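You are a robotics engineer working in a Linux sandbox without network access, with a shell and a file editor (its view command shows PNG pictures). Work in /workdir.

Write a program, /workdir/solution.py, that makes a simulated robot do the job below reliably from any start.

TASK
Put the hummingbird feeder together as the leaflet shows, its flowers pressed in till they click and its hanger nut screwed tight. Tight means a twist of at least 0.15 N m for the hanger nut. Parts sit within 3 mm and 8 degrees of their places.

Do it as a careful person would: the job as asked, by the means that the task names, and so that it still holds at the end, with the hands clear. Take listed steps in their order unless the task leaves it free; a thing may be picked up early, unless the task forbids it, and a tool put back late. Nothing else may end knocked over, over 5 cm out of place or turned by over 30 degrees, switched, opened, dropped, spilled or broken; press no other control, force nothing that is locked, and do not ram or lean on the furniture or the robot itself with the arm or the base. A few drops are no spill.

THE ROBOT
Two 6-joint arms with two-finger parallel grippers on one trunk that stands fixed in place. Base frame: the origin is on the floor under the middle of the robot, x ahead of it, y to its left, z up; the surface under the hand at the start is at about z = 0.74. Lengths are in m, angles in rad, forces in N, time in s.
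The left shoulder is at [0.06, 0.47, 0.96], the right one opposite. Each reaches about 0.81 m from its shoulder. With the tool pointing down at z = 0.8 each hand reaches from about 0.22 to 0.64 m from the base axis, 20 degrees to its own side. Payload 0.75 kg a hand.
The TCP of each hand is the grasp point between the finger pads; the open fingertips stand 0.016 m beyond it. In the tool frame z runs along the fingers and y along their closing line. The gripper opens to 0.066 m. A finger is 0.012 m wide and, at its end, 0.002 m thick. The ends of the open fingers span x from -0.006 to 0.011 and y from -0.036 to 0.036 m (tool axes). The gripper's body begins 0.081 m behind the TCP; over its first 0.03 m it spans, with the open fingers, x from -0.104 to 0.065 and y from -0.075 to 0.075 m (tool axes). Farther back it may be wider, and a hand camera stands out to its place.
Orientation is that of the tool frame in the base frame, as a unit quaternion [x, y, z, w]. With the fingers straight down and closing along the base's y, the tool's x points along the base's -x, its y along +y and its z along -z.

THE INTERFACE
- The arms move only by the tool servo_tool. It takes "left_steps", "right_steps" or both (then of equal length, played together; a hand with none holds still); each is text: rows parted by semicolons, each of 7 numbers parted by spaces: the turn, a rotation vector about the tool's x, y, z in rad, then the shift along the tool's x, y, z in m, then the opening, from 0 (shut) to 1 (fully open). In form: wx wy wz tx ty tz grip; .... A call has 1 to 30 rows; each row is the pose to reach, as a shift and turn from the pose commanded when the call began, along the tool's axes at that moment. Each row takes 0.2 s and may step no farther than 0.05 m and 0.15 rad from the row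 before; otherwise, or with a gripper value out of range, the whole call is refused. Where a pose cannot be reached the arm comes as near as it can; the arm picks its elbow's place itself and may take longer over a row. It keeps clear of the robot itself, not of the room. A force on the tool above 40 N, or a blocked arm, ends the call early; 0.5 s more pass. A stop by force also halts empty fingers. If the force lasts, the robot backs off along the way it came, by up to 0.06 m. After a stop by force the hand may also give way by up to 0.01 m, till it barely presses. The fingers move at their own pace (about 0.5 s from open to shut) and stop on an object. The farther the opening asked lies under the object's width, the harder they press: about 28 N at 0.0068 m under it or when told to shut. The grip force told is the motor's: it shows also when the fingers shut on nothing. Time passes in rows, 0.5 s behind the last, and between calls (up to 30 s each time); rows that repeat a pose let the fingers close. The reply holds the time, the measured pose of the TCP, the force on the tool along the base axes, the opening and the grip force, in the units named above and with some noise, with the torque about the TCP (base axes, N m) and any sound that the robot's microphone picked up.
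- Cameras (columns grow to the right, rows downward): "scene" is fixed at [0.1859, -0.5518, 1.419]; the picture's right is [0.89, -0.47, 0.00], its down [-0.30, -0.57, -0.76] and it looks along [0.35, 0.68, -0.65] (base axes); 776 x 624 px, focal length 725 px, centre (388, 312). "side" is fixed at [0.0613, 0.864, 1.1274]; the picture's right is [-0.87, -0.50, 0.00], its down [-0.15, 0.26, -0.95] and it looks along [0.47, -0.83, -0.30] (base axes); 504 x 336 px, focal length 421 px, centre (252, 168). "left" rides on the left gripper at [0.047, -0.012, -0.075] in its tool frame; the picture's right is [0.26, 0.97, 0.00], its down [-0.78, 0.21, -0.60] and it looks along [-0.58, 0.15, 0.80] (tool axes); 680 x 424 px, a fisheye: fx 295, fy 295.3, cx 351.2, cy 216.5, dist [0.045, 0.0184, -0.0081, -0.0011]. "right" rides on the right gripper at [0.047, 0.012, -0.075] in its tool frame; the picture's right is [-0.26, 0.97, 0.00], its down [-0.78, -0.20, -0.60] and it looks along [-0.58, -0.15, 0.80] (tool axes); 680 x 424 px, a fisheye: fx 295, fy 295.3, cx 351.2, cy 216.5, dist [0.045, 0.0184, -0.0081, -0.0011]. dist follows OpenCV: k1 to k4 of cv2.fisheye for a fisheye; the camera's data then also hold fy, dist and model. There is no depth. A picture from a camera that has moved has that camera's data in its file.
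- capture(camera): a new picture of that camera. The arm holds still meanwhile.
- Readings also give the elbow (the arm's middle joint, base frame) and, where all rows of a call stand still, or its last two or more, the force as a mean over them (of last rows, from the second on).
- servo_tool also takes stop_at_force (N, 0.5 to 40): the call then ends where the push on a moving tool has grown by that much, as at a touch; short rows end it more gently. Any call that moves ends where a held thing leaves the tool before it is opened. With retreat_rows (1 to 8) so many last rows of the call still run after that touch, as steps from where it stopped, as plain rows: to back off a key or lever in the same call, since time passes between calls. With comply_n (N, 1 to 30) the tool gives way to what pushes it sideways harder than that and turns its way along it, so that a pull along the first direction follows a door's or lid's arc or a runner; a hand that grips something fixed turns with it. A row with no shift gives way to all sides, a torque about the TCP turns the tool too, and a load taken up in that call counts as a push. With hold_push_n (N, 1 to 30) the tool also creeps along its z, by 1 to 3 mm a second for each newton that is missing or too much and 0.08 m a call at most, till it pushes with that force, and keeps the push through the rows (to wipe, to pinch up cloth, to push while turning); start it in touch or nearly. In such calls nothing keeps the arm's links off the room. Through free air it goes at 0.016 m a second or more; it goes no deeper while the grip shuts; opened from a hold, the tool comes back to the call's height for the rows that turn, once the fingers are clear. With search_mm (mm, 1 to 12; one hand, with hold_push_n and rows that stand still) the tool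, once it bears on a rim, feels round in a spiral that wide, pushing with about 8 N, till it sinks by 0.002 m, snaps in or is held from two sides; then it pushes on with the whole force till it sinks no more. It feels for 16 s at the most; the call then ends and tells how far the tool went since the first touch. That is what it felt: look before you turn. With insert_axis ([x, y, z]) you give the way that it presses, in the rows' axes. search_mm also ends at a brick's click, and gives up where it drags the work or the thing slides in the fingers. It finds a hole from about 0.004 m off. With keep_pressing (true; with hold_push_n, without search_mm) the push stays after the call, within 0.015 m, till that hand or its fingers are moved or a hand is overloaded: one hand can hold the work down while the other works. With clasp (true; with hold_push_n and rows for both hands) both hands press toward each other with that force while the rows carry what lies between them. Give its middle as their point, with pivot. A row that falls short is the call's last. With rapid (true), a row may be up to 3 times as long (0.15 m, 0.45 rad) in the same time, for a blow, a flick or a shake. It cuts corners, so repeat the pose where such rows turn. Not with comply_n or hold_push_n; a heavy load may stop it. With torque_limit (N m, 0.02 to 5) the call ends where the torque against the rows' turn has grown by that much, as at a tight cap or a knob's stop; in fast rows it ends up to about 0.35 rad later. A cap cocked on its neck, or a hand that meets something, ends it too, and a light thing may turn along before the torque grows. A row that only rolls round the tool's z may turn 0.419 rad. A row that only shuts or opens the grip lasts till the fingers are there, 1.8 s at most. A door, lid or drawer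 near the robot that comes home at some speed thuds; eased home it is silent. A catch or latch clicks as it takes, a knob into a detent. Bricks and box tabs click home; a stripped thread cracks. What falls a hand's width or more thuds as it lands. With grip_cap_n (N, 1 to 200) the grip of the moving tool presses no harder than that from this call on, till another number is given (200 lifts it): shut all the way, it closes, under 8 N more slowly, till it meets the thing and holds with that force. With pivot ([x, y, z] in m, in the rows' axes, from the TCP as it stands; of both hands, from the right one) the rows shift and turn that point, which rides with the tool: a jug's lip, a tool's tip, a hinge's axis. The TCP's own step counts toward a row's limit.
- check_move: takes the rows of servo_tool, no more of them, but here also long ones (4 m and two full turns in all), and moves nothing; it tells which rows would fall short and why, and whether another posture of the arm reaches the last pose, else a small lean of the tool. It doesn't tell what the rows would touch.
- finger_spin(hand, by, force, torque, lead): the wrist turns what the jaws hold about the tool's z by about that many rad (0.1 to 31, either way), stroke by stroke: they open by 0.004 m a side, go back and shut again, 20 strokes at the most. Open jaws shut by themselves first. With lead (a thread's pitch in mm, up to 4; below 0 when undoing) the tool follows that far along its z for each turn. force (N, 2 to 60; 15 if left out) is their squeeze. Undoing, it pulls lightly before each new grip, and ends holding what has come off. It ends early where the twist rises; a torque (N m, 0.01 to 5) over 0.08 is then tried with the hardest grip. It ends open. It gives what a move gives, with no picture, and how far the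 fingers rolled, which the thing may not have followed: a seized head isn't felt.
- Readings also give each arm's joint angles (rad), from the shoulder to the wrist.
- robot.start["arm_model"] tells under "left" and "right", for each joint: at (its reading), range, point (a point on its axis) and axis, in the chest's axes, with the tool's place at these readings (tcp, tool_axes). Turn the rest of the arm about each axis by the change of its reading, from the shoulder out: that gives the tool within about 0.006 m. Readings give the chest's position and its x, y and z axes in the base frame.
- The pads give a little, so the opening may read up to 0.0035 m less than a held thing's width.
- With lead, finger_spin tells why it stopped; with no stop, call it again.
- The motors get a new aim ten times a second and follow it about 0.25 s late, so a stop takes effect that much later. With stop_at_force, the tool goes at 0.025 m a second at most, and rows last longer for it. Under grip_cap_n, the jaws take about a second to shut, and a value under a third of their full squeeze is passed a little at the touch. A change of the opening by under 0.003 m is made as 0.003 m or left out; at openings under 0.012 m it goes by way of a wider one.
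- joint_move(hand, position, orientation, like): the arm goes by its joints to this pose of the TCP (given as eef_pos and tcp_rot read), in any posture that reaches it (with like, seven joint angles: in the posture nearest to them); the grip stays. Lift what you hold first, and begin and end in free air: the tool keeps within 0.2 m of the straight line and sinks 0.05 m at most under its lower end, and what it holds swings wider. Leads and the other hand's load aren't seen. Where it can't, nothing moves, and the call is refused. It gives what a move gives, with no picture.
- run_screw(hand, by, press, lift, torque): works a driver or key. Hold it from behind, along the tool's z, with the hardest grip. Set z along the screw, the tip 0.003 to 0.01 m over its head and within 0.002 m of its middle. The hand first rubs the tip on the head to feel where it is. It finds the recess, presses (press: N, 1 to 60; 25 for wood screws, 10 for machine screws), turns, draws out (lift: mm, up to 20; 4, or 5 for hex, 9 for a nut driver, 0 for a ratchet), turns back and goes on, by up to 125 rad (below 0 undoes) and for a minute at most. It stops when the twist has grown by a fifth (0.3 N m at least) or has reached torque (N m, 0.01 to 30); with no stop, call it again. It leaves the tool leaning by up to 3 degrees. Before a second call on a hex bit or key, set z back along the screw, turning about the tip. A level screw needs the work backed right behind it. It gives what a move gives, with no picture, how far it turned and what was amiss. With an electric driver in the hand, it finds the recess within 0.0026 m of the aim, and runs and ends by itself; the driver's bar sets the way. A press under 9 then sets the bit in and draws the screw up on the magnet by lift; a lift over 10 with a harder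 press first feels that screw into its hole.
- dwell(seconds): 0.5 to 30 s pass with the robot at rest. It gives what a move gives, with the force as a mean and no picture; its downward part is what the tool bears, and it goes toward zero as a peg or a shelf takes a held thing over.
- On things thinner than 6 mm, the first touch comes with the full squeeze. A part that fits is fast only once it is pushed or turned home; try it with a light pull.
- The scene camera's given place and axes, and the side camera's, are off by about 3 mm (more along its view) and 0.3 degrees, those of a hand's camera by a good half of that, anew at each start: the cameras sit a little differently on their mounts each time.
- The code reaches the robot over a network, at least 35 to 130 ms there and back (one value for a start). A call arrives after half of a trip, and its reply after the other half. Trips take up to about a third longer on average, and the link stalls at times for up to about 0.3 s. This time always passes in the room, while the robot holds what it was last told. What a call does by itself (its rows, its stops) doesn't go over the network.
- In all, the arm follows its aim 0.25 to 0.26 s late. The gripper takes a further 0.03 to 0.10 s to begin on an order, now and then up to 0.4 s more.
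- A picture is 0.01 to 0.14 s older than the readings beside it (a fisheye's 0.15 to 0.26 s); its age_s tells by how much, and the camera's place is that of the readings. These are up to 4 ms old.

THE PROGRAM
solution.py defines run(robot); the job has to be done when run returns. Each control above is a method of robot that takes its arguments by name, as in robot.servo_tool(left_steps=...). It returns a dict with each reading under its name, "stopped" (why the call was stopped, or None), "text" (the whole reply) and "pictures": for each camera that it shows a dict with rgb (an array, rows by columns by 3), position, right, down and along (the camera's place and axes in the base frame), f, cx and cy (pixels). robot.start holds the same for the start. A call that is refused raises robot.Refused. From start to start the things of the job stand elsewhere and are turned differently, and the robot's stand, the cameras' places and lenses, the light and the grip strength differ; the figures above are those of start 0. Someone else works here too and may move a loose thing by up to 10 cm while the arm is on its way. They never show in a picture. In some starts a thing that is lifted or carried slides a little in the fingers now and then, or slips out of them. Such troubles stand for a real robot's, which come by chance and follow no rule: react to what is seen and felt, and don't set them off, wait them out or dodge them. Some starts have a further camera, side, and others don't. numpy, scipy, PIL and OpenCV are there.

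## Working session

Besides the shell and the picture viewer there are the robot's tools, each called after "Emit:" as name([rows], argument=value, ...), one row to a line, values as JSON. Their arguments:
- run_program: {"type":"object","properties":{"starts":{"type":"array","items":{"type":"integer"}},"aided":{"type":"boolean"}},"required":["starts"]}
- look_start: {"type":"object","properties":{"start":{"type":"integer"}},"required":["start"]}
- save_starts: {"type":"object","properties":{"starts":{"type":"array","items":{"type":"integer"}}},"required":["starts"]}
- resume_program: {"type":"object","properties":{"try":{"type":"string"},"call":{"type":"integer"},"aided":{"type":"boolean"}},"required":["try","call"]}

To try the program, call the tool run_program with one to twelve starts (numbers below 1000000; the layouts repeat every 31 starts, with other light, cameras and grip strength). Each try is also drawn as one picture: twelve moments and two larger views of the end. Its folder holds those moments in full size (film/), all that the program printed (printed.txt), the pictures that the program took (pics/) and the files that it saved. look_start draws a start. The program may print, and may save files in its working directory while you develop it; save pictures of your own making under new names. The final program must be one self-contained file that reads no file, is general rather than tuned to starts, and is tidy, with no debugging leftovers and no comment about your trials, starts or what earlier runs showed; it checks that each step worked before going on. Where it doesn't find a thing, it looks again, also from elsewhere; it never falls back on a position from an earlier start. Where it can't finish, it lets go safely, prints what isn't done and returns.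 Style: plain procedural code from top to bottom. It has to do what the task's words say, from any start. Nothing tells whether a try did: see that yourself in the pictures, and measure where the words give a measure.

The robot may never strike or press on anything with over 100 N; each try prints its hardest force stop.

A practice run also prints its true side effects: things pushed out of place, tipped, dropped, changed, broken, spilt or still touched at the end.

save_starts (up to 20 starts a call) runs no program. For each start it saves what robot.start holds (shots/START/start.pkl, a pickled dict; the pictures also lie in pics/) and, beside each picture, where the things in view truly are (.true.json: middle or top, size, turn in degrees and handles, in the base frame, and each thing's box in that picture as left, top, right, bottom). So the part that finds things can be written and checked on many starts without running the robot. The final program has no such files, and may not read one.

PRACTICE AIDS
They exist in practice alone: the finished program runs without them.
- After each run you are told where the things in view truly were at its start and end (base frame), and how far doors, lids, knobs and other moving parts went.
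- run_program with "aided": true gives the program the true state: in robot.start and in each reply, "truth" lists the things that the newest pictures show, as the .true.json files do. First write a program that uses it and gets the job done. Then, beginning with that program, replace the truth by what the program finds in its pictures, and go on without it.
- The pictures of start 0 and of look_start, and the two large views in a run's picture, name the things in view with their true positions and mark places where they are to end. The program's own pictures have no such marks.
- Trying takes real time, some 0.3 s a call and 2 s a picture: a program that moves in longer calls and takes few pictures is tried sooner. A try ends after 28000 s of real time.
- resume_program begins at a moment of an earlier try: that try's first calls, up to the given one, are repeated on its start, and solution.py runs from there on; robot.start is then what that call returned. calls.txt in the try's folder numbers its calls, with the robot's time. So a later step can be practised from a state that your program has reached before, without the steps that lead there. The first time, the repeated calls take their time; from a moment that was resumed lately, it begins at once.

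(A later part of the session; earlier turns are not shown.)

```bash
cd /workdir; cat src/c_job.py
```

```text
def roll(hand, angle, step, **options):
    """Turn the tool about its own axis; a positive angle is clockwise from above."""
    count = int(abs(angle) / step) + 1
    return play(hand, [[0, 0, angle * min(k / count, 1), 0, 0, 0] for k in range(1, min(count + 1, 30) + 1)], **options)


def ease(hand):
    """Take the push off the tool."""
    press(hand, 1, 6)
    play(hand, [[0, 0, 0, *np.array(creep_axis(hand, 0.45)) * -0.004]])


def let_go(hand, opening):
    ease(hand)
    set_grip(hand, opening)


def rise(hand, by):
    return move(hand, shifted(tool(hand), UP * by), 0.012)


def park(hand):
    goal = tool_at([0.28, 0.42 * hand["side"], 1.0], 0.0, 0.0)
    if np.linalg.norm(tool(hand)[1] - goal[1]) > 0.04:
        travel(hand, goal, CLEAR)


def choose_hand(hands, *points):
    """The hand that has the shorter way to the points. The other one gets out of the way."""
    near, *others = sorted(hands, key=lambda hand: flat_distance(points, hand["shoulder"]).max())
    for other in others:
        park(other)
    return near


# ---------------------------------------------------------------- finding the parts

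def foot_height(world, kind):
    return TABLE + {"flower": SLOT_FLOOR, "cover": COVER_SEAT * world["covered"]}.get(kind, 0.0)


def look_alikes(world, kind):
    """Places where a patch of that part's colour is something else."""
    return [(world["cover"][1], RADIUS["cover"])] if kind in ("flower", "cup", "nut") and "cover" in world else []


def guesses(hands, world, kind):
    """Where the part may stand: where it was last seen, then what the hands find as they look over the table."""
    z, avoid = foot_height(world, kind), look_alikes(world, kind)
    last = world.get(kind, level_pose([0.45, 0.0, z]))
    if kind in world:
        yield last
    spots = [np.array([x, y, TABLE]) for x in (0.33, 0.55) for y in (-0.3, -0.1, 0.1, 0.35)]
    for spot in sorted(spots, key=lambda spot: flat_distance(spot, last[1])):
        hand = choose_hand(hands, spot)
        travel(hand, view_pose(hand, spot, 0.22), CLEAR)
        result = find(look(hand), kind, z, (0.02, 0.005), last[1], avoid=avoid)
        if result:
            yield levelled(result)


def locate(hands, world, kind, *targets):
    """Bring a hand over a standing part. Gives the hand and the part's pose as that hand sees it."""
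    z = foot_height(world, kind)
    for guess in guesses(hands, world, kind):
        pose = guess
        for _ in range(3):
            aim = pose[1] * [1, 1, 0] + UP * z
            hand = choose_hand(hands, aim, *targets)
            hand["opening"] = OPEN
            travel(hand, view_pose(hand, aim), CLEAR)
            pose = sight(hand, kind, (pose[0], aim), avoid=look_alikes(world, kind))
            if pose is None:
                break
            if flat_distance(pose[1], aim) < 0.06:
                world[kind] = pose[0], pose[1] * [1, 1, 0] + UP * z
                return hand, pose
    raise Unfinished(f"the {kind} was not found standing on the table")


def survey(hands, world):
    """Calibrate both hand cameras and get a first idea of where the parts are."""
    for hand in hands:
        travel(hand, tool_at([0.33, 0.02 + 0.24 * hand["side"], 0.99], 0.0, 0.0), CLEAR)
        calibrate_mount(hand, look(hand))
    scene = make_view(hands[0]["robot"].capture(camera="scene")["pictures"]["scene"])
    for kind in ("cover", "dish", "holder", "cup", "nut"):
        result = find(scene, kind, TABLE, (0.002, 0.001), avoid=look_alikes(world, kind))
        if result:
            world[kind] = levelled(result)
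    locate(hands, world, "holder")
    ends = place(world["holder"], [[k * SLOT_PITCH, 0, SLOT_FLOOR] for k in (-2, 2)])
    world["flower"] = level_pose(max(ends, key=lambda end: end[1]))


def site_cost(hands, world, points):
    """How bad the places are for the feeder: it should stand free, within easy reach of both hands."""
    things = [*place(world["holder"], segment([-0.11, 0, 0], [0.11, 0, 0], 12)[0])]
    things += [world[kind][1] for kind in ("cup", "nut") if kind in world]
    room = flat_distance(points[:, None], np.array(things)).min(1)
    if "cover" in world:
        room = np.minimum(room, flat_distance(points, world["cover"][1]) - 0.06)
    reach_left, reach_right = (flat_distance(points, hand["shoulder"]) for hand in hands)
    return reach_right + 2 * np.maximum(0, reach_left - 0.54) + 2 * np.maximum(0, 0.15 - room)


def choose_site(hands, world):
    grid = level_grid((0.325, 0.46), (-0.01, 0.25), TABLE, 0.005)
    return grid[np.argmin(site_cost(hands, world, grid))]


# ---------------------------------------------------------------- picking up and putting down

def is_holding(hand):
    return hand["opening"] == 0 and read(hand, "gripper_width") > 0.002


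def plan_grasp(hand, kind, part, target):
    """The tool's axes for a grasp that is easy both at the part and at its target."""
    options, side = [], hand["side"]
    for tilt in np.arange(0, 41, 2.5) * DEG:
        there = min(strain(hand, tool_at(target, outward(hand, target) + yaw * side, tilt)) for yaw in (0.3, 0.8))
        for yaw in np.arange(-60, 61, 10) * DEG:
            pose = tool_at(part[1] + UP * GRASP_HEIGHT[kind], outward(hand, part[1]) + yaw, tilt)
            cost = strain(hand, pose) + there + 4 * (tilt - GRASP_TILT[kind]) ** 2 + 0.2 * (yaw - 0.3 * side) ** 2
            if kind == "nut":
                cost += 2 * max(0.0, abs(pose[0][:, 1] @ part[0][:, 0]) - 0.3) ** 2
            options.append((cost, pose[0]))
    return min(options, key=lambda option: option[0])[1]


def reach(hand, kind, part, axes):
    """Bring the open fingers round the part, looking at each step. Gives its pose, or None if it has gone."""
    def grasp_pose(back):
        return axes, part[1] + UP * GRASP_HEIGHT[kind] - axes @ (PINCH + UP * back)

    hand["opening"] = OPENING[kind]
    move(hand, grasp_pose(0.075), 0.02)
    for back in (0.028, 0.0, 0.0):
        seen = sight(hand, kind, part, within=0.02)
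        if seen is None or flat_distance(seen[1], part[1]) > 0.025:
            return None
        part = seen
        if back:
            move(hand, grasp_pose(back), 0.015, 1)
        elif not descend(hand, grasp_pose(0.0), PINCH, 0.0015):
            return None
    return part


def refit(hand, kind, view):
    """Measure how the part lies in the fingers, in which it may have slid. Tells whether it was recognised."""
    shape = "free flower" if kind == "flower" else kind
    now = tool(hand)
    guess, pivot = compose(now, hand["grasped"]), place(now, PINCH)
    slack = (0.03, 0.1, 0.003, 0.002) if kind == "cover" else (0.004, 0.1, 0.002, 0.0002)
    best = fit(view, shape, guess, slack, (10, 6, 4, 3, 2, 2), pivot)
    if best["score"] < 0.55:
        for angle, drop in ((0.0, 0.0), (-0.2, 0.0), (0.2, 0.0), (0.0, 0.007)):
            swing = turn(now[0][:, 1] * angle)
            start = swing @ guess[0], pivot + swing @ (guess[1] - pivot) - UP * drop
            other = fit(view, shape, start, (0.12, 0.2, 0.008, 0.008), (22, 16, 10, 6, 4, 3, 2, 2), pivot)
            slid = np.linalg.norm(other["pose"][1] - guess[1]) > 0.004 or best["score"] < 0.4
            best = other if slid and other["score"] > best["score"] + 0.08 else best
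    if best["score"] > 0.35:
        hand["held"] = compose(invert(now), best["pose"])
    return best["score"] > 0.35


def pick(hands, world, kind, target):
    """Find the part and lift it. Gives the hand that holds it."""
    for _ in range(5):
        hand, part = locate(hands, world, kind, target)
        part = reach(hand, kind, part, plan_grasp(hand, kind, part, target))
        if part is not None:
            hand["held"] = compose(invert(tool(hand)), part)
            hand["held"][1][1] -= place(hand["held"], UP * GRASP_HEIGHT[kind])[1]
            hand["grasped"], hand["source"] = hand["held"], part[1]
            width = set_grip(hand, 0.0)
            if abs(width - WIDTH[kind]) < 0.15 * WIDTH[kind] + 0.002:
                rise(hand, 0.035)
                if is_holding(hand) and (refit(hand, kind, look(hand)) or kind == "flower"):
                    return hand
                if is_holding(hand):
                    sink(hand)
            set_grip(hand, OPENING[kind])
        move(hand, shifted(tool(hand), tool(hand)[0][:, 2] * -0.05), 0.015)
    raise Unfinished(f"the {kind} could not be picked up")


def held_pose(hand):
    return compose(tool(hand), hand["held"])


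def holding_at(hand, position, yaw):
    """The tool's pose that has the held part level at that position."""
    return compose(level_pose(position, yaw), invert(hand["held"]))


def plan_yaw(hand, position, yaws=np.arange(0, 360, 10) * DEG):
    """Of the part's possible yaws at that position, the one that is easiest for the arm."""
    def cost(yaw):
        pose = holding_at(hand, position, yaw)
        return strain(hand, pose) + 0.3 * wrap(yaw_of(pose) - outward(hand, position) - 0.4 * hand["side"]) ** 2
    return min(yaws, key=cost)


def carry(hand, position, yaw, clearance):
    """Take the held part to the position, with its foot that far over the table on the way."""
    pose = holding_at(hand, position, yaw)
    travel(hand, pose, TABLE + clearance + pose[1][2] - position[2])
    return is_holding(hand)


def sink(hand):
    """Let the tool creep down till it or what it holds rests on something."""
    row = take_up(hand, np.array([0.0, 1.0, 1.0]))[1]
    for step in range(8):
        before, holding = hand["pose"][1][2], is_holding(hand)
        press(hand, 3, 10, 0.07, row * (step == 0))
        if before - hand["pose"][1][2] < 0.006 or holding != is_holding(hand):
            break


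def put_down(hand, position, clearance):
    yaw = plan_yaw(hand, position)
    if carry(hand, position + UP * 0.02, yaw, clearance):
        descend(hand, holding_at(hand, position + UP * 0.008, yaw), hand["held"][1], 0.004)
        if is_holding(hand):
            sink(hand)
            ease(hand)
    set_grip(hand, OPEN)
    rise(hand, 0.05)


def lower_onto(hand, seat, yaw, touch):
    """Lower the held part to just over the height at which it would touch if it missed, then let it sink.

    Tells whether it has gone in.
    """
    descend(hand, holding_at(hand, seat + UP * (touch + 0.003), yaw), hand["held"][1], 0.0008)
    if is_holding(hand):
        sink(hand)
    return is_holding(hand) and -0.008 < held_pose(hand)[1][2] - seat[2] < min(0.55 * touch, 0.012)


def misses(hand, size):
    """Sideways offsets for one try after the other."""
    return np.array([[0, 0, 0], [0, 0, 0], [-1, 0, 0], [1, 0, 0], [0, 1, 0], [0, -1, 0]]) @ arm_plane(hand).T * size


# ---------------------------------------------------------------- the steps of the leaflet

def bring_dish(hands, world):
    """Stand the dish where both hands can work on it."""
    for _ in range(5):
        site = choose_site(hands, world)
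        if "dish" in world and flat_distance(world["dish"][1], site) < 0.03:
            dish = locate(hands, world, "dish")[1]
            here, best = site_cost(hands, world, np.array([dish[1], site]))
            if here < best + 0.05 and dish[1][0] > 0.3:
                return
        hand = pick(hands, world, "dish", site + UP * GRASP_HEIGHT["dish"])
        put_down(hand, site, 0.06)
        world["dish"] = level_pose(site)
    raise Unfinished("the dish could not be brought within reach")


def fit_cover(hands, world):
    """The cover hides the rod from the hand that holds it. So that hand sights the rod beforehand, from the
    very pose it will come back to, and the other hand watches that the dish stays where it is."""
    left, right = hands
    touch = ROD_TOP - COVER_SEAT - 0.0067
    for _ in range(4):
        bring_dish(hands, world)
        park(right)
        facing = outward(left, world["dish"][1]) + 0.4
        travel(left, tool_at(world["dish"][1] + UP * 0.135, facing, 0.0), CLEAR)
        dish = sight(left, "dish", world["dish"])
        if dish is None:
            continue
        sighted = left["tilt"], left["lift"]
        seat = dish[1] + UP * COVER_SEAT
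        pick([left], world, "cover", seat + UP * 0.1)
        left["tilt"], left["lift"] = sighted
        yaw = facing - yaw_of(holding_at(left, seat, 0.0))
        if not carry(left, seat + UP * (touch + 0.045), yaw, 0.13):
            continue
        side = heading(outward(right, seat) + 0.25)
        travel(right, tool_at(dish[1] - 0.2 * side + UP * 0.18, bearing(side), 0.3), CLEAR)
        watched = sight(dict(right), "dish", dish)
        park(right)
        if watched is not None and flat_distance(watched[1], dish[1]) < 0.04:
            for offset in misses(left, 0.005)[1:]:
                refit(left, "cover", look(left))
                if lower_onto(left, seat + offset, yaw, touch):
                    world["cover"], world["covered"] = level_pose(seat, yaw), True
                    let_go(left, OPEN)
                    rise(left, 0.075)
                    return
                if not is_holding(left):
                    break
                move(left, holding_at(left, seat + UP * (touch + 0.025), yaw), 0.01)
        if is_holding(left):
            put_down(left, left["source"], 0.13)
    raise Unfinished("the cover is not on the rod")


def seat_of(world, kind, port=0):
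    """The position of a seated part's foot, and the yaws that it may have there."""
    cover = world["cover"]
    if kind == "flower":
        yaws = bearing(cover[0][:, 0]) + np.arange(5) * FIFTH
        return place(cover, heading(port * FIFTH) * PORT_RADIUS + UP * SEAT[kind]), yaws
    return cover[1] + UP * SEAT[kind], np.arange(0, 360, 10) * DEG


def note_feeder(world, before, cover):
    """Take the cover's new pose, with the ports numbered as before."""
    yaw = bearing(before[0][:, 0])
    world["cover"] = level_pose(cover[1], yaw + wrap(bearing(cover[0][:, 0]) - yaw, FIFTH))


def see_feeder(hand, world, view):
    cover = sight(hand, "cover", world["cover"], without(view, "yellow"))
    if cover is not None:
        note_feeder(world, world["cover"], cover)
        aim_view(hand, view)
    return cover is not None


def inspect(hands, world, *targets):
    """Look at the feeder from above. Gives the hand and its view."""
    before = world["cover"]
    hand, cover = locate(hands, world, "cover", *targets)
    note_feeder(world, before, cover)
    return hand, aim_view(hand, hand["view"])


def is_seated(view, world, kind, port=0):
    seat, yaws = seat_of(world, kind, port)
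    result = fit_any_yaw(view, kind, level_pose(seat, yaws[0]), (0.001, 0.3, 0.003, 0.002), (8, 6, 4, 3, 2, 2))
    return result["score"] > 0.42 and flat_distance(result["pose"][1], seat) < 0.006


def are_seated(hands, world, kind, ports):
    """Tells whether such a part shows at each of these seats, to the nearer hand or else to the other one."""
    near, far = sorted(hands, key=lambda hand: flat_distance(world["cover"][1], hand["shoulder"]))
    for hand, other in ((near, far), (far, near)):
        park(other)
        view = inspect([hand], world)[1]
        ports = [port for port in ports if not is_seated(view, world, kind, port)]
        if not ports:
            break
    return not ports


def hover(hand, world, kind, port):
    """Bring the held part close over its seat, by what the camera shows on the way. Gives the seat and the yaw."""
    touch = TOUCH[kind] - SEAT[kind]
    seat, yaws = seat_of(world, kind, port)
    yaw = plan_yaw(hand, seat, yaws)
    distance = 0.0 if flat_distance(held_pose(hand)[1], seat) < 0.02 else 0.05
    for _ in range(6):
        axis = holding_at(hand, seat, yaw)[0][:, 2]
        position = seat + UP * (touch + 0.025)
        if distance:
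            position = position + axis / axis[2] * max(distance, TABLE + 0.13 - position[2])
        if not carry(hand, position, yaw, 0.13 if distance else 0.0):
            return None
        view, before = look(hand), seat
        seen = see_feeder(hand, world, view)
        refit(hand, kind, view)
        seat, yaws = seat_of(world, kind, port)
        yaw = min(yaws, key=lambda other: abs(wrap(other - yaw)))
        if seen and not distance and flat_distance(seat, before) < 0.012:
            return seat, yaw
        distance = min(distance + 0.05, 0.15) if not seen else 0.05 * (flat_distance(seat, before) > 0.04)
    raise Unfinished("the feeder is not to be seen")


def press_home(hand, is_in):
    """Press a flower till it clicks, feeling for the hole if it stands on the port's collar."""
    if is_in:
        press(hand, 17)
    else:
        press(hand, 17, 5, 0.0, search_mm=5)
    if not hand["clicked"] and is_holding(hand):
        press(hand, 21)


def insert(hand, world, kind, port=0):
    """Put the held part into its place on the cover and let go. Tells whether it was felt or heard to go home."""
    touch = TOUCH[kind] - SEAT[kind]
    for attempt, offset in enumerate(misses(hand, 0.0025)):
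        found = hover(hand, world, kind, port)
        if found is None:
            return False
        seat, yaw = found
        hand["clicked"] = False
        is_in = lower_onto(hand, seat + offset, yaw, touch)
        if kind == "flower" and is_holding(hand) and (is_in or attempt > 0):
            press_home(hand, is_in)
            is_in = hand["clicked"] or held_pose(hand)[1][2] - seat[2] < 0.55 * touch
        if is_in or not is_holding(hand):
            let_go(hand, OPENING[kind])
            rise(hand, 0.05)
            return hand["clicked"] if kind == "flower" else is_in
        ease(hand)
        rise(hand, 0.02)
    raise Unfinished(f"the {kind} would not go into its place")


def push_flower(hand, world, port):
    """Press a flower that stands loose in its port with the fingertips. Tells whether it clicked."""
    tips = TIPS + [0.004, 0.0, 0.0]
    top = seat_of(world, "flower", port)[0] + UP * FLOWER_TOP
    axes = view_pose(hand, top, 0.016)[0]
    hand["opening"], hand["clicked"] = 0.017, False
    move(hand, (axes, top - axes @ (tips + UP * 0.06)), 0.02)
    if see_feeder(hand, world, look(hand)):
        top = seat_of(world, "flower", port)[0] + UP * FLOWER_TOP
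        move(hand, (axes, top + UP * 0.025 - axes @ tips), 0.015)
        descend(hand, (axes, top + UP * 0.004 - axes @ tips), tips)
        sink(hand)
        for force in (18, 26):
            if not hand["clicked"]:
                press(hand, force)
        ease(hand)
    rise(hand, 0.06)
    return hand["clicked"]


def fit_flower(hands, world, port):
    for _ in range(3):
        seat = seat_of(world, "flower", port)[0]
        hand = pick(hands, world, "flower", seat + UP * GRASP_HEIGHT["flower"])
        if insert(hand, world, "flower", port):
            return
        if are_seated(hands, world, "flower", [port]):
            for _ in range(3):
                if push_flower(inspect(hands, world, seat)[0], world, port):
                    return
            break
    raise Unfinished("a flower has not clicked into its port")


def fit_flowers(hands, world):
    """Each hand first looks at the cover, which tells it how it is tilted. The far ports are filled first."""
    left, right = hands
    inspect([left], world)
    park(left)
    inspect([right], world)
    for port in sorted(range(5), key=lambda port: -flat_distance(seat_of(world, "flower", port)[0], right["shoulder"])):
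        fit_flower(hands, world, port)
    if not are_seated(hands, world, "flower", range(5)):
        raise Unfinished("not all flowers show in their ports")


def fit_on_rod(hands, world, kind):
    for _ in range(3):
        hand = pick(hands, world, kind, seat_of(world, kind)[0] + UP * GRASP_HEIGHT[kind])
        if insert(hand, world, kind) or are_seated(hands, world, kind, [0]):
            return
    raise Unfinished(f"the {kind} is not on the rod")


def fit_cup(hands, world):
    fit_on_rod(hands, world, "cup")


def fit_nut(hands, world):
    fit_on_rod(hands, world, "nut")


def turn_to(hand, facing, angle):
    """Roll the tool till its yaw lies that far from the facing."""
    roll(hand, wrap(yaw_of(tool(hand)) - facing - angle / 2) - angle / 2, 0.35)


def measure_nut(hand, nut, facing):
    """The nut's pose from two views half a turn apart, which ends with the wrist wound back. None if it isn't seen."""
    eyes, shoulders = [], []
    for angle in (-np.pi / 2, np.pi / 2):
        if abs(wrap(yaw_of(tool(hand)) - facing - angle)) > 0.7:
            turn_to(hand, facing, angle)
        view = look(hand)
        result = fit_any_yaw(view, "nut", nut, (0.001, 0.3, 0.004, 0.002), (14, 10, 6, 4, 3, 2, 2))
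        if result["score"] < 0.33:
            return None
        nut = levelled(result)
        eyes.append(view["eye"])
        shoulders.append(nut[1] + UP * NUT_BODY)
    return nut[0], crossing(eyes, shoulders) - UP * NUT_BODY


def approach_nut(hand, world, facing):
    """Bring the fingers over the ring. Gives a first guess of the nut's pose."""
    hand["opening"] = OPENING["ring"]
    travel(hand, tool_at(seat_of(world, "nut")[0] + UP * 0.085, facing, 0.0, TIPS), CLEAR + 0.02)
    if not see_feeder(hand, world, look(hand)):
        inspect([hand], world)
        hand["opening"] = OPENING["ring"]
    nut = level_pose(seat_of(world, "nut")[0])
    travel(hand, tool_at(nut[1] + UP * 0.06, facing, 0.0, TIPS), tool(hand)[1][2])
    return nut


def grip_ring(hand, nut, facing):
    """Shut the fingers flat on the ring. Gives the turn that the wrist has left."""
    angle = wrap(bearing(nut[0][:, 0]) - facing - 0.6, np.pi) + 0.6
    goal = tool_at(nut[1] + UP * GRASP_HEIGHT["ring"], facing + angle, 0.0, TIPS)
    turn_to(hand, facing, angle)
    error = tool(hand)[1] - goal[1]
    if error[2] < 0.006 and flat_distance(error, 0.0) > 0.0015:
        move(hand, shifted(goal, UP * 0.012), 0.01)
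    descend(hand, goal, TIPS, 0.0012)
    set_grip(hand, 0.0)
    return angle + np.pi / 2


def screw_nut(hands, world):
    """Run the nut down by its ring in half turns, then tighten it. The push keeps the dish from turning along."""
    hand = choose_hand(hands, world["cover"][1])
    facing = outward(hand, world["cover"][1])
    turned, nut = 0.0, None
    for _ in range(30):
        nut = measure_nut(hand, nut or approach_nut(hand, world, facing), facing)
        if nut is None:
            continue
        stroke = grip_ring(hand, nut, facing)
        push = 6 if turned < 2 * np.pi else 12 if turned < 9.5 * np.pi else 18
        press(hand, push, 5)
        before = read(hand, "joint angles")[6]
        resists = roll(hand, stroke, 0.25, hold_push_n=push, torque_limit=0.1)["stopped"]
        turned += abs(read(hand, "joint angles")[6] - before)
        tight = False
        if resists and turned > 6 * np.pi:
            press(hand, 25)
            tight = "torque" in (roll(hand, 0.85, 0.03, hold_push_n=25, torque_limit=TWIST)["stopped"] or "")
        let_go(hand, OPENING["ring"])
        if tight:
            rise(hand, 0.06)
            return
    raise Unfinished("the nut is not tight")


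def run(robot):
    hands = [make_hand(robot, name) for name in ("left", "right")]
    world = {"covered": False}
    to_do = [("finding the parts", survey), ("fitting the cover", fit_cover), ("pressing the flowers in", fit_flowers),
             ("fitting the moat cup", fit_cup), ("setting the nut on the rod", fit_nut), ("tightening it", screw_nut)]
    try:
        while to_do:
            to_do[0][1](hands, world)
            to_do.pop(0)
        print("The feeder is put together.")
    except (Unfinished, robot.Refused) as trouble:
        print(f"Stopped: {trouble}. Not done: {', '.join(name for name, _ in to_do)}.")
    for hand in hands:
        if is_holding(hand):
            put_down(hand, hand["source"], 0.14)
    for hand in hands:
        park(hand)
```

```bash
cd /workdir; cat src/b_motion.py; cat src/z_dev.py
```

```text
# ---------------------------------------------------------------- the hands

def make_hand(robot, name):
    """All that is known of a hand. Its read pose is corrected by a tilt and a lift that pictures tell."""
    hand = {"robot": robot, "name": name, "side": 1 if name == "left" else -1, "opening": OPEN,
            "tilt": np.zeros(3), "lift": 0.0, "slack": np.zeros(3), "clicked": False}
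    hand["shoulder"] = np.array(robot.start["chest position"]) + [0.06, 0.47 * hand["side"], 0.0]
    note(hand, robot.start)
    hand["given mount"] = hand["mount"] = compose(invert(hand["pose"]), camera_pose(robot.start["pictures"][name]))
    return hand


def read(hand, key):
    return np.array(hand["reading"][hand["name"] + "_" + key], float)


def note(hand, reading):
    hand["reading"] = reading
    hand["pose"] = Rotation.from_quat(read(hand, "tcp_rot")).as_matrix(), read(hand, "eef_pos")
    return reading


def arm_plane(hand):
    return turn(UP * bearing(read(hand, "elbow") - hand["shoulder"]))


def tool(hand):
    return turn(arm_plane(hand) @ hand["tilt"]) @ hand["pose"][0], hand["pose"][1] + UP * hand["lift"]


def tool_at(point, yaw, tilt, grasp=PINCH):
    """The tool's pose with its grasp point there, the fingers leaning toward the yaw by the tilt."""
    axes = turn(UP * yaw) @ turn([0, -tilt, 0]) @ np.diag([-1.0, 1.0, -1.0])
    return axes, np.asarray(point) - axes @ grasp


def yaw_of(pose):
    """The yaw of a tool's pose, as tool_at takes it."""
    return bearing(-pose[0][:, 0])


def shifted(pose, by):
    return pose[0], pose[1] + by


def wrist(hand, pose):
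    return pose[1] - 0.2 * pose[0][:, 2] - hand["shoulder"]


def arm_angles(hand, pose):
    """The turn of the shoulder, its dip and the bend of the elbow."""
    w = wrist(hand, pose)
    half = np.arccos(min(np.linalg.norm(w) / 0.606, 0.999))
    return np.array([bearing(w), -np.arcsin(unit(w)[2]) - half, 2 * half])


def strain(hand, pose):
    """How awkward a pose is: over 1 the arm is stretched, the wrist straight or the gripper close to the trunk."""
    span, angles = np.linalg.norm(wrist(hand, pose)), arm_angles(hand, pose)
    forearm = heading(angles[0]) * np.cos(angles[1] + angles[2]) - UP * np.sin(angles[1] + angles[2])
    back = place(pose, [[0.08, 0.075, -0.1], [0.08, -0.075, -0.1]])[:, 0].min()
    excess = [(span - 0.55) / 0.04, (0.75 - lean(pose[0][:, 2], forearm)) / 0.45, (0.16 - back) / 0.02]
    return (np.maximum(0.0, excess) ** 2).sum()


def outward(hand, point):
    return bearing(np.asarray(point) - hand["shoulder"])


def view_pose(hand, point, distance=0.17):
    """An easy pose in which the fingers point at the point from that distance."""
    options = [(strain(hand, pose) + (tilt - 0.15) ** 2 + 0.3 * yaw ** 2, pose)
               for tilt in np.arange(0, 40, 3) * DEG for yaw in np.array([0, 20, 40]) * DEG * hand["side"]
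               for pose in [tool_at(point, outward(hand, point) + yaw, tilt, UP * distance / np.cos(tilt))]]
    return min(options, key=lambda option: option[0])[1]


def play(hand, rows, **options):
    """Run the rows. A joint that has moved is left at that edge of its friction's dead band."""
    before = arm_angles(hand, hand["pose"])
    text = "; ".join(" ".join(f"{value:.5f}" for value in (*row, hand["opening"] / OPEN)) for row in rows)
    reply = note(hand, hand["robot"].servo_tool(**{hand["name"] + "_steps": text}, **options))
    moved = arm_angles(hand, hand["pose"]) - before
    hand["slack"] = np.where(abs(moved) > 0.003, DEAD_BAND * np.sign(moved), hand["slack"])
    hand["clicked"] |= "snap" in reply["text"] or "click" in reply["text"]
    return reply


def take_up(hand, wanted):
    """The extra joint turns that cross the friction's dead band, and the row that makes them."""
    extra = np.where(abs(wanted) > 0.0015, DEAD_BAND * np.sign(wanted) - hand["slack"], 0.0)
    axes, position = hand["pose"]
    across = arm_plane(hand)[:, 1]
    joints = (UP, hand["shoulder"]), (across, hand["shoulder"]), (across, read(hand, "elbow"))
    twists = [np.concatenate([axis @ axes, np.cross(axis, position - point) @ axes]) for axis, point in joints]
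    return extra, extra @ twists


def move(hand, pose, step=0.03, rest=0):
    """Go straight to the pose. The rows count from where the tool is read, which takes up the arm's sag."""
    while True:
        start, now = hand["pose"], tool(hand)
        way = np.concatenate([turn_vector(now[0].T @ pose[0]), (pose[1] - now[1]) @ start[0]])
        count = int(max(np.linalg.norm(way[:3]) / 0.11, np.linalg.norm(way[3:]) / step)) + 1
        rows = [way * min(k / count, 1) for k in range(1, min(count + rest, 30) + 1)]
        wanted = arm_angles(hand, compose(start, (turn(rows[-1][:3]), rows[-1][3:]))) - arm_angles(hand, start)
        extra, row = take_up(hand, wanted)
        hand["slack"] = np.clip(hand["slack"] + wanted + extra, -DEAD_BAND, DEAD_BAND)
        reply = play(hand, np.array(rows) + row)
        if count <= 30 or reply["stopped"]:
            return not reply["stopped"]


def descend(hand, pose, point, sideways=0.001):
    """Lower a point of the tool to its place in that pose, in steps that each also put it right sideways.

    The steps all go down, so that the shoulder's friction keeps its side. After an overshoot they begin anew.
    """
    for step in range(18):
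        error = place(pose, point) - place(tool(hand), point)
        height, off = -error[2], flat_distance(error, 0.0) / sideways
        if step < 9 and height < (-0.001 if off > 2 else -0.002):
            height = 0.012
        elif height < (0.001 if off < 1 else -0.001):
            break
        else:
            height = min(height - 0.0007, height * (0.3 if off < 1 else 0.5), 0.012)
        if not move(hand, shifted(pose, UP * height), 0.01, 1):
            return False
    return True


def set_grip(hand, width):
    hand["opening"] = width
    play(hand, [STILL] * 3)
    return float(read(hand, "gripper_width"))


def travel(hand, pose, height):
    """Go to the pose by way of that height."""
    start = tool(hand)
    stops = [shifted(p, UP * (height - p[1][2])) for p in (start, pose) if p[1][2] < height - 0.01]
    return all(move(hand, stop, 0.025) for stop in stops + [pose])


# ---------------------------------------------------------------- looking

def look(hand):
    time.sleep(0.4)
    hand["view"] = view = make_view(hand["robot"].capture(camera=hand["name"])["pictures"][hand["name"]])
    hand["pose"] = compose((view["axes"], view["eye"]), invert(hand["given mount"]))
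    return aim_view(hand, view)


def aim_view(hand, view):
    pose = tool(hand)
    view["axes"], view["eye"] = compose(pose, hand["mount"])
    view["pivot"] = pose[1]
    return view


def calibrate_mount(hand, view):
    """Find how the camera sits on the hand from the edges of the open fingers."""
    own = dict(view, axes=hand["mount"][0], eye=hand["mount"][1], hidden=np.zeros_like(view["hidden"]))
    slack = (0.003, 0.003, 0.0015, 0.002)
    result = fit(own, "fingers", level_pose(np.zeros(3)), slack, (16, 12, 8, 5, 3, 2, 2), own["eye"])
    if result["score"] > 0.4:
        hand["mount"] = compose(invert(result["pose"]), hand["mount"])
    aim_view(hand, view)


def levelled(result):
    return result["guess"][0] @ turn(UP * result["change"][2]), result["guess"][1] + result["change"][3:]


def correct(hand, view, result):
    """A big part that stands level at a known height tells how the hand is off. Gives the part's pose."""
    hand["tilt"] = hand["tilt"] - arm_plane(hand).T @ (result["change"][:3] * [1, 1, 0])
    hand["lift"] -= result["change"][5]
    aim_view(hand, view)
    return shifted(levelled(result), -UP * result["change"][5])


def sight(hand, kind, expected, view=None, within=0.14, avoid=()):
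    """Where the hand's camera sees a standing part that is expected at about that pose; None if it doesn't."""
    view = look(hand) if view is None else view
    big = kind in ("dish", "cover")
    doubt, least = ((0.04, 0.004), 0.3) if big else ((0.001, 0.004), 0.42)
    slack, windows = (doubt[0], 0.3, 0.03, doubt[1]), search_windows(view, kind, expected[1])
    result = fit(view, kind, expected, slack, windows, view["pivot"])
    if result["score"] < 0.65 or not is_sane(result, doubt):
        others = [fit_any_yaw(view, kind, expected, slack, windows, view["pivot"]),
                  find(view, kind, expected[1][2], doubt, expected[1], within, avoid)]
        result = max((other for other in others if other and is_sane(other, doubt) and other["score"] > least),
                     key=lambda other: other["score"], default=None)
    if not result:
        return None
    return correct(hand, view, result) if big else levelled(result)


def without(view, colour):
    """The view with everything of that colour taken as hidden."""
    return dict(view, hidden=np.maximum(view["hidden"], cv2.dilate(colour_mask(view, colour), np.ones((3, 3)))))


def creep_axis(hand, inward):
    return [round(float(v), 4) for v in hand["pose"][0].T @ unit(-UP - inward * arm_plane(hand)[:, 0])]


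def press(hand, force, rows=8, inward=0.45, row=STILL, **options):
    """Creep down till the tool pushes with that force. The soft arm pushes straight down if it aims a little inward."""
    return play(hand, [row] * rows, hold_push_n=force, insert_axis=creep_axis(hand, inward), **options)


# ================================================================ DEV ONLY
import pickle as _pk, time as _time, traceback as _tb
np.set_printoptions(precision=1, suppress=True, linewidth=170)
_LOG, _VIEWS, _TRUTH = [], [], {}
_N = [0]
_print = print
_OUT = []
def print(*a, **k):
    import io; b = io.StringIO(); _print(*a, file=b, **k); _OUT.append(b.getvalue())
    t = b.getvalue()
    if globals().get('VERBOSE') or not t.startswith(('#', '  ', '==', 'A ', 'B ', 'C ', 'D ', 'E ')) or 'left the tool' in t or 'FAILED' in t or 'push_flower' in t: _print(t[:300] if 'Traceback' not in t else t, end='' if t[:300].endswith('\n') else '\n')
class _Proxy:
    def __init__(s, r): s._r = r; s.start = r.start; s.Refused = r.Refused; s._note('start', {}, r.start)
    def _note(s, k, a, d):
        for c, p in d.get('pictures', {}).items(): p['tag'] = '%03d_%s' % (_N[0], c)
        e = {x: v for x, v in d.items() if x != 'pictures'}
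        e['pics'] = {c: {x: v for x, v in p.items() if x != 'rgb'} for c, p in d.get('pictures', {}).items()}
        _LOG.append((k, a, e))
        if d.get('truth'):
            _TRUTH.clear()
            for t in d['truth']: _TRUTH.setdefault(t['name'], []).append(t)
        extra = [l for l in d.get('text', '').split('\n') if not l.startswith(('clock', 'left_', 'right_', 'chest', 'truth')) and 'joints allow' not in l]
        if k not in ('start', 'capture') and (d.get('stopped') or any(extra)): print('   [%d %s] %s' % (_N[0], k, ' | '.join(extra)[:400]))
    def __getattr__(s, k):
        def f(**a):
            d = getattr(s._r, k)(**a); _N[0] += 1; s._note(k, a, d); return d
        return f
_make_view, _fit = make_view, fit
def make_view(picture):
    v = _make_view(picture); v['dev'] = {'rgb': picture['rgb'], 'tag': picture.get('tag'), 'fits': {}}; _VIEWS.append(v['dev']); return v
def fit(view, kind, guess, *a, **k):
    r = _fit(view, kind, guess, *a, **k)
    fits = view['dev']['fits']; uv0 = pixels(view, r['pose'][1]); key = (kind, int(uv0[0] // 60), int(uv0[1] // 60)) if kind == 'flower' else kind
    if key not in fits or fits[key]['score'] < r['score'] + 0.03:
        pts, ac, off, found, shown = measure_edges(view, kind, r['pose'], 2)
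        fits[key] = {'score': r['score'], 'uv': pixels(view, pts), 'ok': found & (abs(off) < 1), 'shown': shown, 'kind': kind, 'pose': r['pose'], 'cam': (view['axes'], view['eye'])}
    return r
def tr(name, near=None):
    ts = _TRUTH.get(name, [])
    if near is not None: ts = sorted(ts, key=lambda t: np.linalg.norm(np.array(t['centre']) - near))[:1]
    return ' '.join('%s c%s foot%.3f yaw%.0f tilt%s' % (name, t['centre'], t['foot_top_z'][0], t['yaw'], t['tilt']) for t in ts)
def st(hand, tag=''):
    p = tool(hand)
    print('#%d %s %s t%.0f tcp%s tilt%s lift%.1f F%s w%.1f' % (_N[0], tag, hand['name'], hand['reading']['clock'], p[1] * 1e3, hand['tilt'] / DEG, hand['lift'] * 1e3, read(hand, 'contact_force'), read(hand, 'gripper_width') * 1e3))
def save_state(name, hands, world):
    _pk.dump(([{k: v for k, v in h.items() if k not in ('robot', 'view')} for h in hands], world), open(name + '.pkl', 'wb')); print('== state', name, 'at call', _N[0])
def load_state(path, robot):
    hands, world = _pk.load(open(path, 'rb'))
    for h in hands:
        h['robot'] = robot; h.setdefault('opening', h.get('grip', 1) * 0.066); h.setdefault('slack', np.zeros(3)); h.setdefault('clicked', False)
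        if 'left_eef_pos' in robot.start: note(h, robot.start)
        else: note(h, h['reading'])
    return hands, world
_NAMES = {'dish': 'feeder dish', 'cover': 'feeder cover', 'cup': 'ant moat cup', 'nut': 'hanger nut', 'flower': 'flower port', 'holder': 'flower holder'}
_KIND = [None]
def _true(kind, near):
    ts = sorted(_TRUTH.get(_NAMES[kind], []), key=lambda t: np.linalg.norm(np.array(t['centre']) - near))
    return ts[0] if ts else None
def _tstr(kind, near):
    t = _true(kind, near)
    return 'true none' if not t else 'true %s tilt%s' % (np.array([*t['centre'][:2], t['foot_top_z'][0]]) * 1e3, t['tilt'])
def _wrap(name, after, before=None):
    if name not in globals(): return
    f = globals()[name]
    def g(*a, **k):
        if before: before(*a, **k)
        r = f(*a, **k); after(r, *a, **k); return r
    globals()[name] = g
def _score(kind):
    return ' '.join('%.2f' % f['score'] for f in _VIEWS[-1]['fits'].values() if f['kind'].endswith(kind))
def _rel(hand, kind, seat):
    """estimated and true offset of the held part from its seat, in the arm's plane"""
    p = held_pose(hand); A = arm_plane(hand); t = _true(kind, p[1]); c = _true('dish' if kind == 'cover' else 'cover', seat)
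    s = 'est %s tilt %.1f' % ((p[1] - seat) @ A * 1e3, lean(p[0][:, 2]) / DEG)
    if t and c:
        q = np.array(c['centre'])
        if kind == 'flower': q = min(q + heading((c['yaw'] - 18) * DEG + np.arange(5) * FIFTH) * PORT_RADIUS, key=lambda x: flat_distance(x, t['centre']))
        d = np.array(t['centre']) - q; d[2] = t['foot_top_z'][0] - seat[2]
        s += ' true %s tilt %s ERR %s %s' % (d @ A * 1e3, t['tilt'], kind, (p[1] - seat - d) @ A * 1e3)
    return s
_wrap('locate', lambda r, hands, world, kind, *a: print('#%d locate %s %s %s sc %s %s lift %.1f tilt %s' % (_N[0], kind, r[0]['name'], r[1][1] * 1e3, _score(kind), _tstr(kind, r[1][1]), r[0]['lift'] * 1e3, r[0]['tilt'][:2] / DEG)))
_wrap('is_seated', lambda r, view, world, kind, port=0: print('   seated?', kind, port, r, _score(kind)))
_wrap('push_flower', lambda r, *a: print('#%d push_flower' % _N[0], r))
_wrap('reach', lambda r, hand, kind, part, axes: print('#%d  reach %s tilt %.0f %s sc %s' % (_N[0], kind, lean(-axes[:, 2]) / DEG, 'FAILED' if r is None else place(invert(tool(hand)), r[1] + UP * GRASP_HEIGHT[kind]) * 1e3, _score(kind))))
def _refit_before(hand, kind, view=None): hand['dev held'] = hand['grasped']; _KIND[0] = kind
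_wrap('refit', lambda r, hand, kind, view=None: print('#%d  refit %s w%.1f %s d%s rot%s sc %s / cover %s' % (_N[0], kind, read(hand, 'gripper_width') * 1e3, r, (hand['held'][1] - hand['dev held'][1]) * 1e3, turn_vector(hand['held'][0] @ hand['dev held'][0].T) / DEG, _score(kind), _score('cover'))), _refit_before)
_wrap('lower_onto', lambda r, hand, seat, yaw, touch: print('#%d  lowered %s %s end %s' % (_N[0], _KIND[0], r, (held_pose(hand)[1] - seat) @ arm_plane(hand) * 1e3)), lambda hand, seat, yaw, touch: print('#%d  hover %s' % (_N[0], _rel(hand, _KIND[0], seat))))
def _yaws():
    y = [(_true(k, 0) or {}).get('yaw', np.nan) for k in ('nut', 'dish')]
    return 'rel %.0f dish %.0f' % (wrap(y[0] - y[1], 360), y[1])
def _roll_after(r, hand, angle, step, **o):
    if o: print('#%d   roll %.2f j7 %.2f z%.1f Fz %.1f Tz %.2f w%.1f g%.0f' % (_N[0], angle, read(hand, 'joint angles')[6], tool(hand)[1][2] * 1e3, read(hand, 'contact_force')[2], read(hand, 'torque')[2], read(hand, 'gripper_width') * 1e3, read(hand, 'gripper_force')))
_wrap('roll', _roll_after)
_wrap('measure_nut', lambda r, hand, nut, facing: print('#%d  nut %s sc %s %s %s' % (_N[0], None if r is None else '%s yaw %.0f/%s' % (r[1] * 1e3, bearing(r[0][:, 0]) / DEG % 180, (_true('nut', 0) or {}).get('yaw', 0) % 180), _score('nut'), _tstr('nut', nut[1]), _yaws())))
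for _n in ('survey', 'fit_cover', 'fit_flowers', 'fit_on_rod', 'screw_nut'):
    _wrap(_n, lambda r, hands, world, *a, _n=_n: (world.__setitem__('dev stage', _n + ''.join(a)), save_state(_n + ''.join(a), hands, world)))
def _probe(r, hands, world):
    if not PROBE or not _TRUTH: return
    hand = choose_hand(hands, world["cover"][1]); facing = outward(hand, world["cover"][1])
    print('PROBE start', _yaws())
    nut = measure_nut(hand, approach_nut(hand, world, facing), facing)
    if nut is None: return
    grip_ring(hand, nut, facing); press(hand, 28); s = ''
    for k in range(9):
        play(hand, [[0, 0, 0.04, 0, 0, 0]] * 2, hold_push_n=28)
        y = _yaws().split(); s += ' %.2f/%s/%s' % (read(hand, 'torque')[2], y[1], y[3])
        if read(hand, 'torque')[2] > 0.5: break
    print('PROBE', s); let_go(hand, 0.042); rise(hand, 0.06)
PROBE = True
_wrap('screw_nut', _probe)
_run = run
def run(robot):
    try:
        p = _Proxy(robot); _run(p)
        if robot.start.get('truth'): p.capture(camera='scene'); print('END', _yaws())
    except Exception: print(_tb.format_exc())
    _pk.dump(_LOG, open('log.pkl', 'wb'))
    _pk.dump([{k: v for k, v in d.items() if k != 'rgb'} for d in _VIEWS], open('fits.pkl', 'wb'))
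    open('dev.txt', 'w').write(''.join(_OUT))
```

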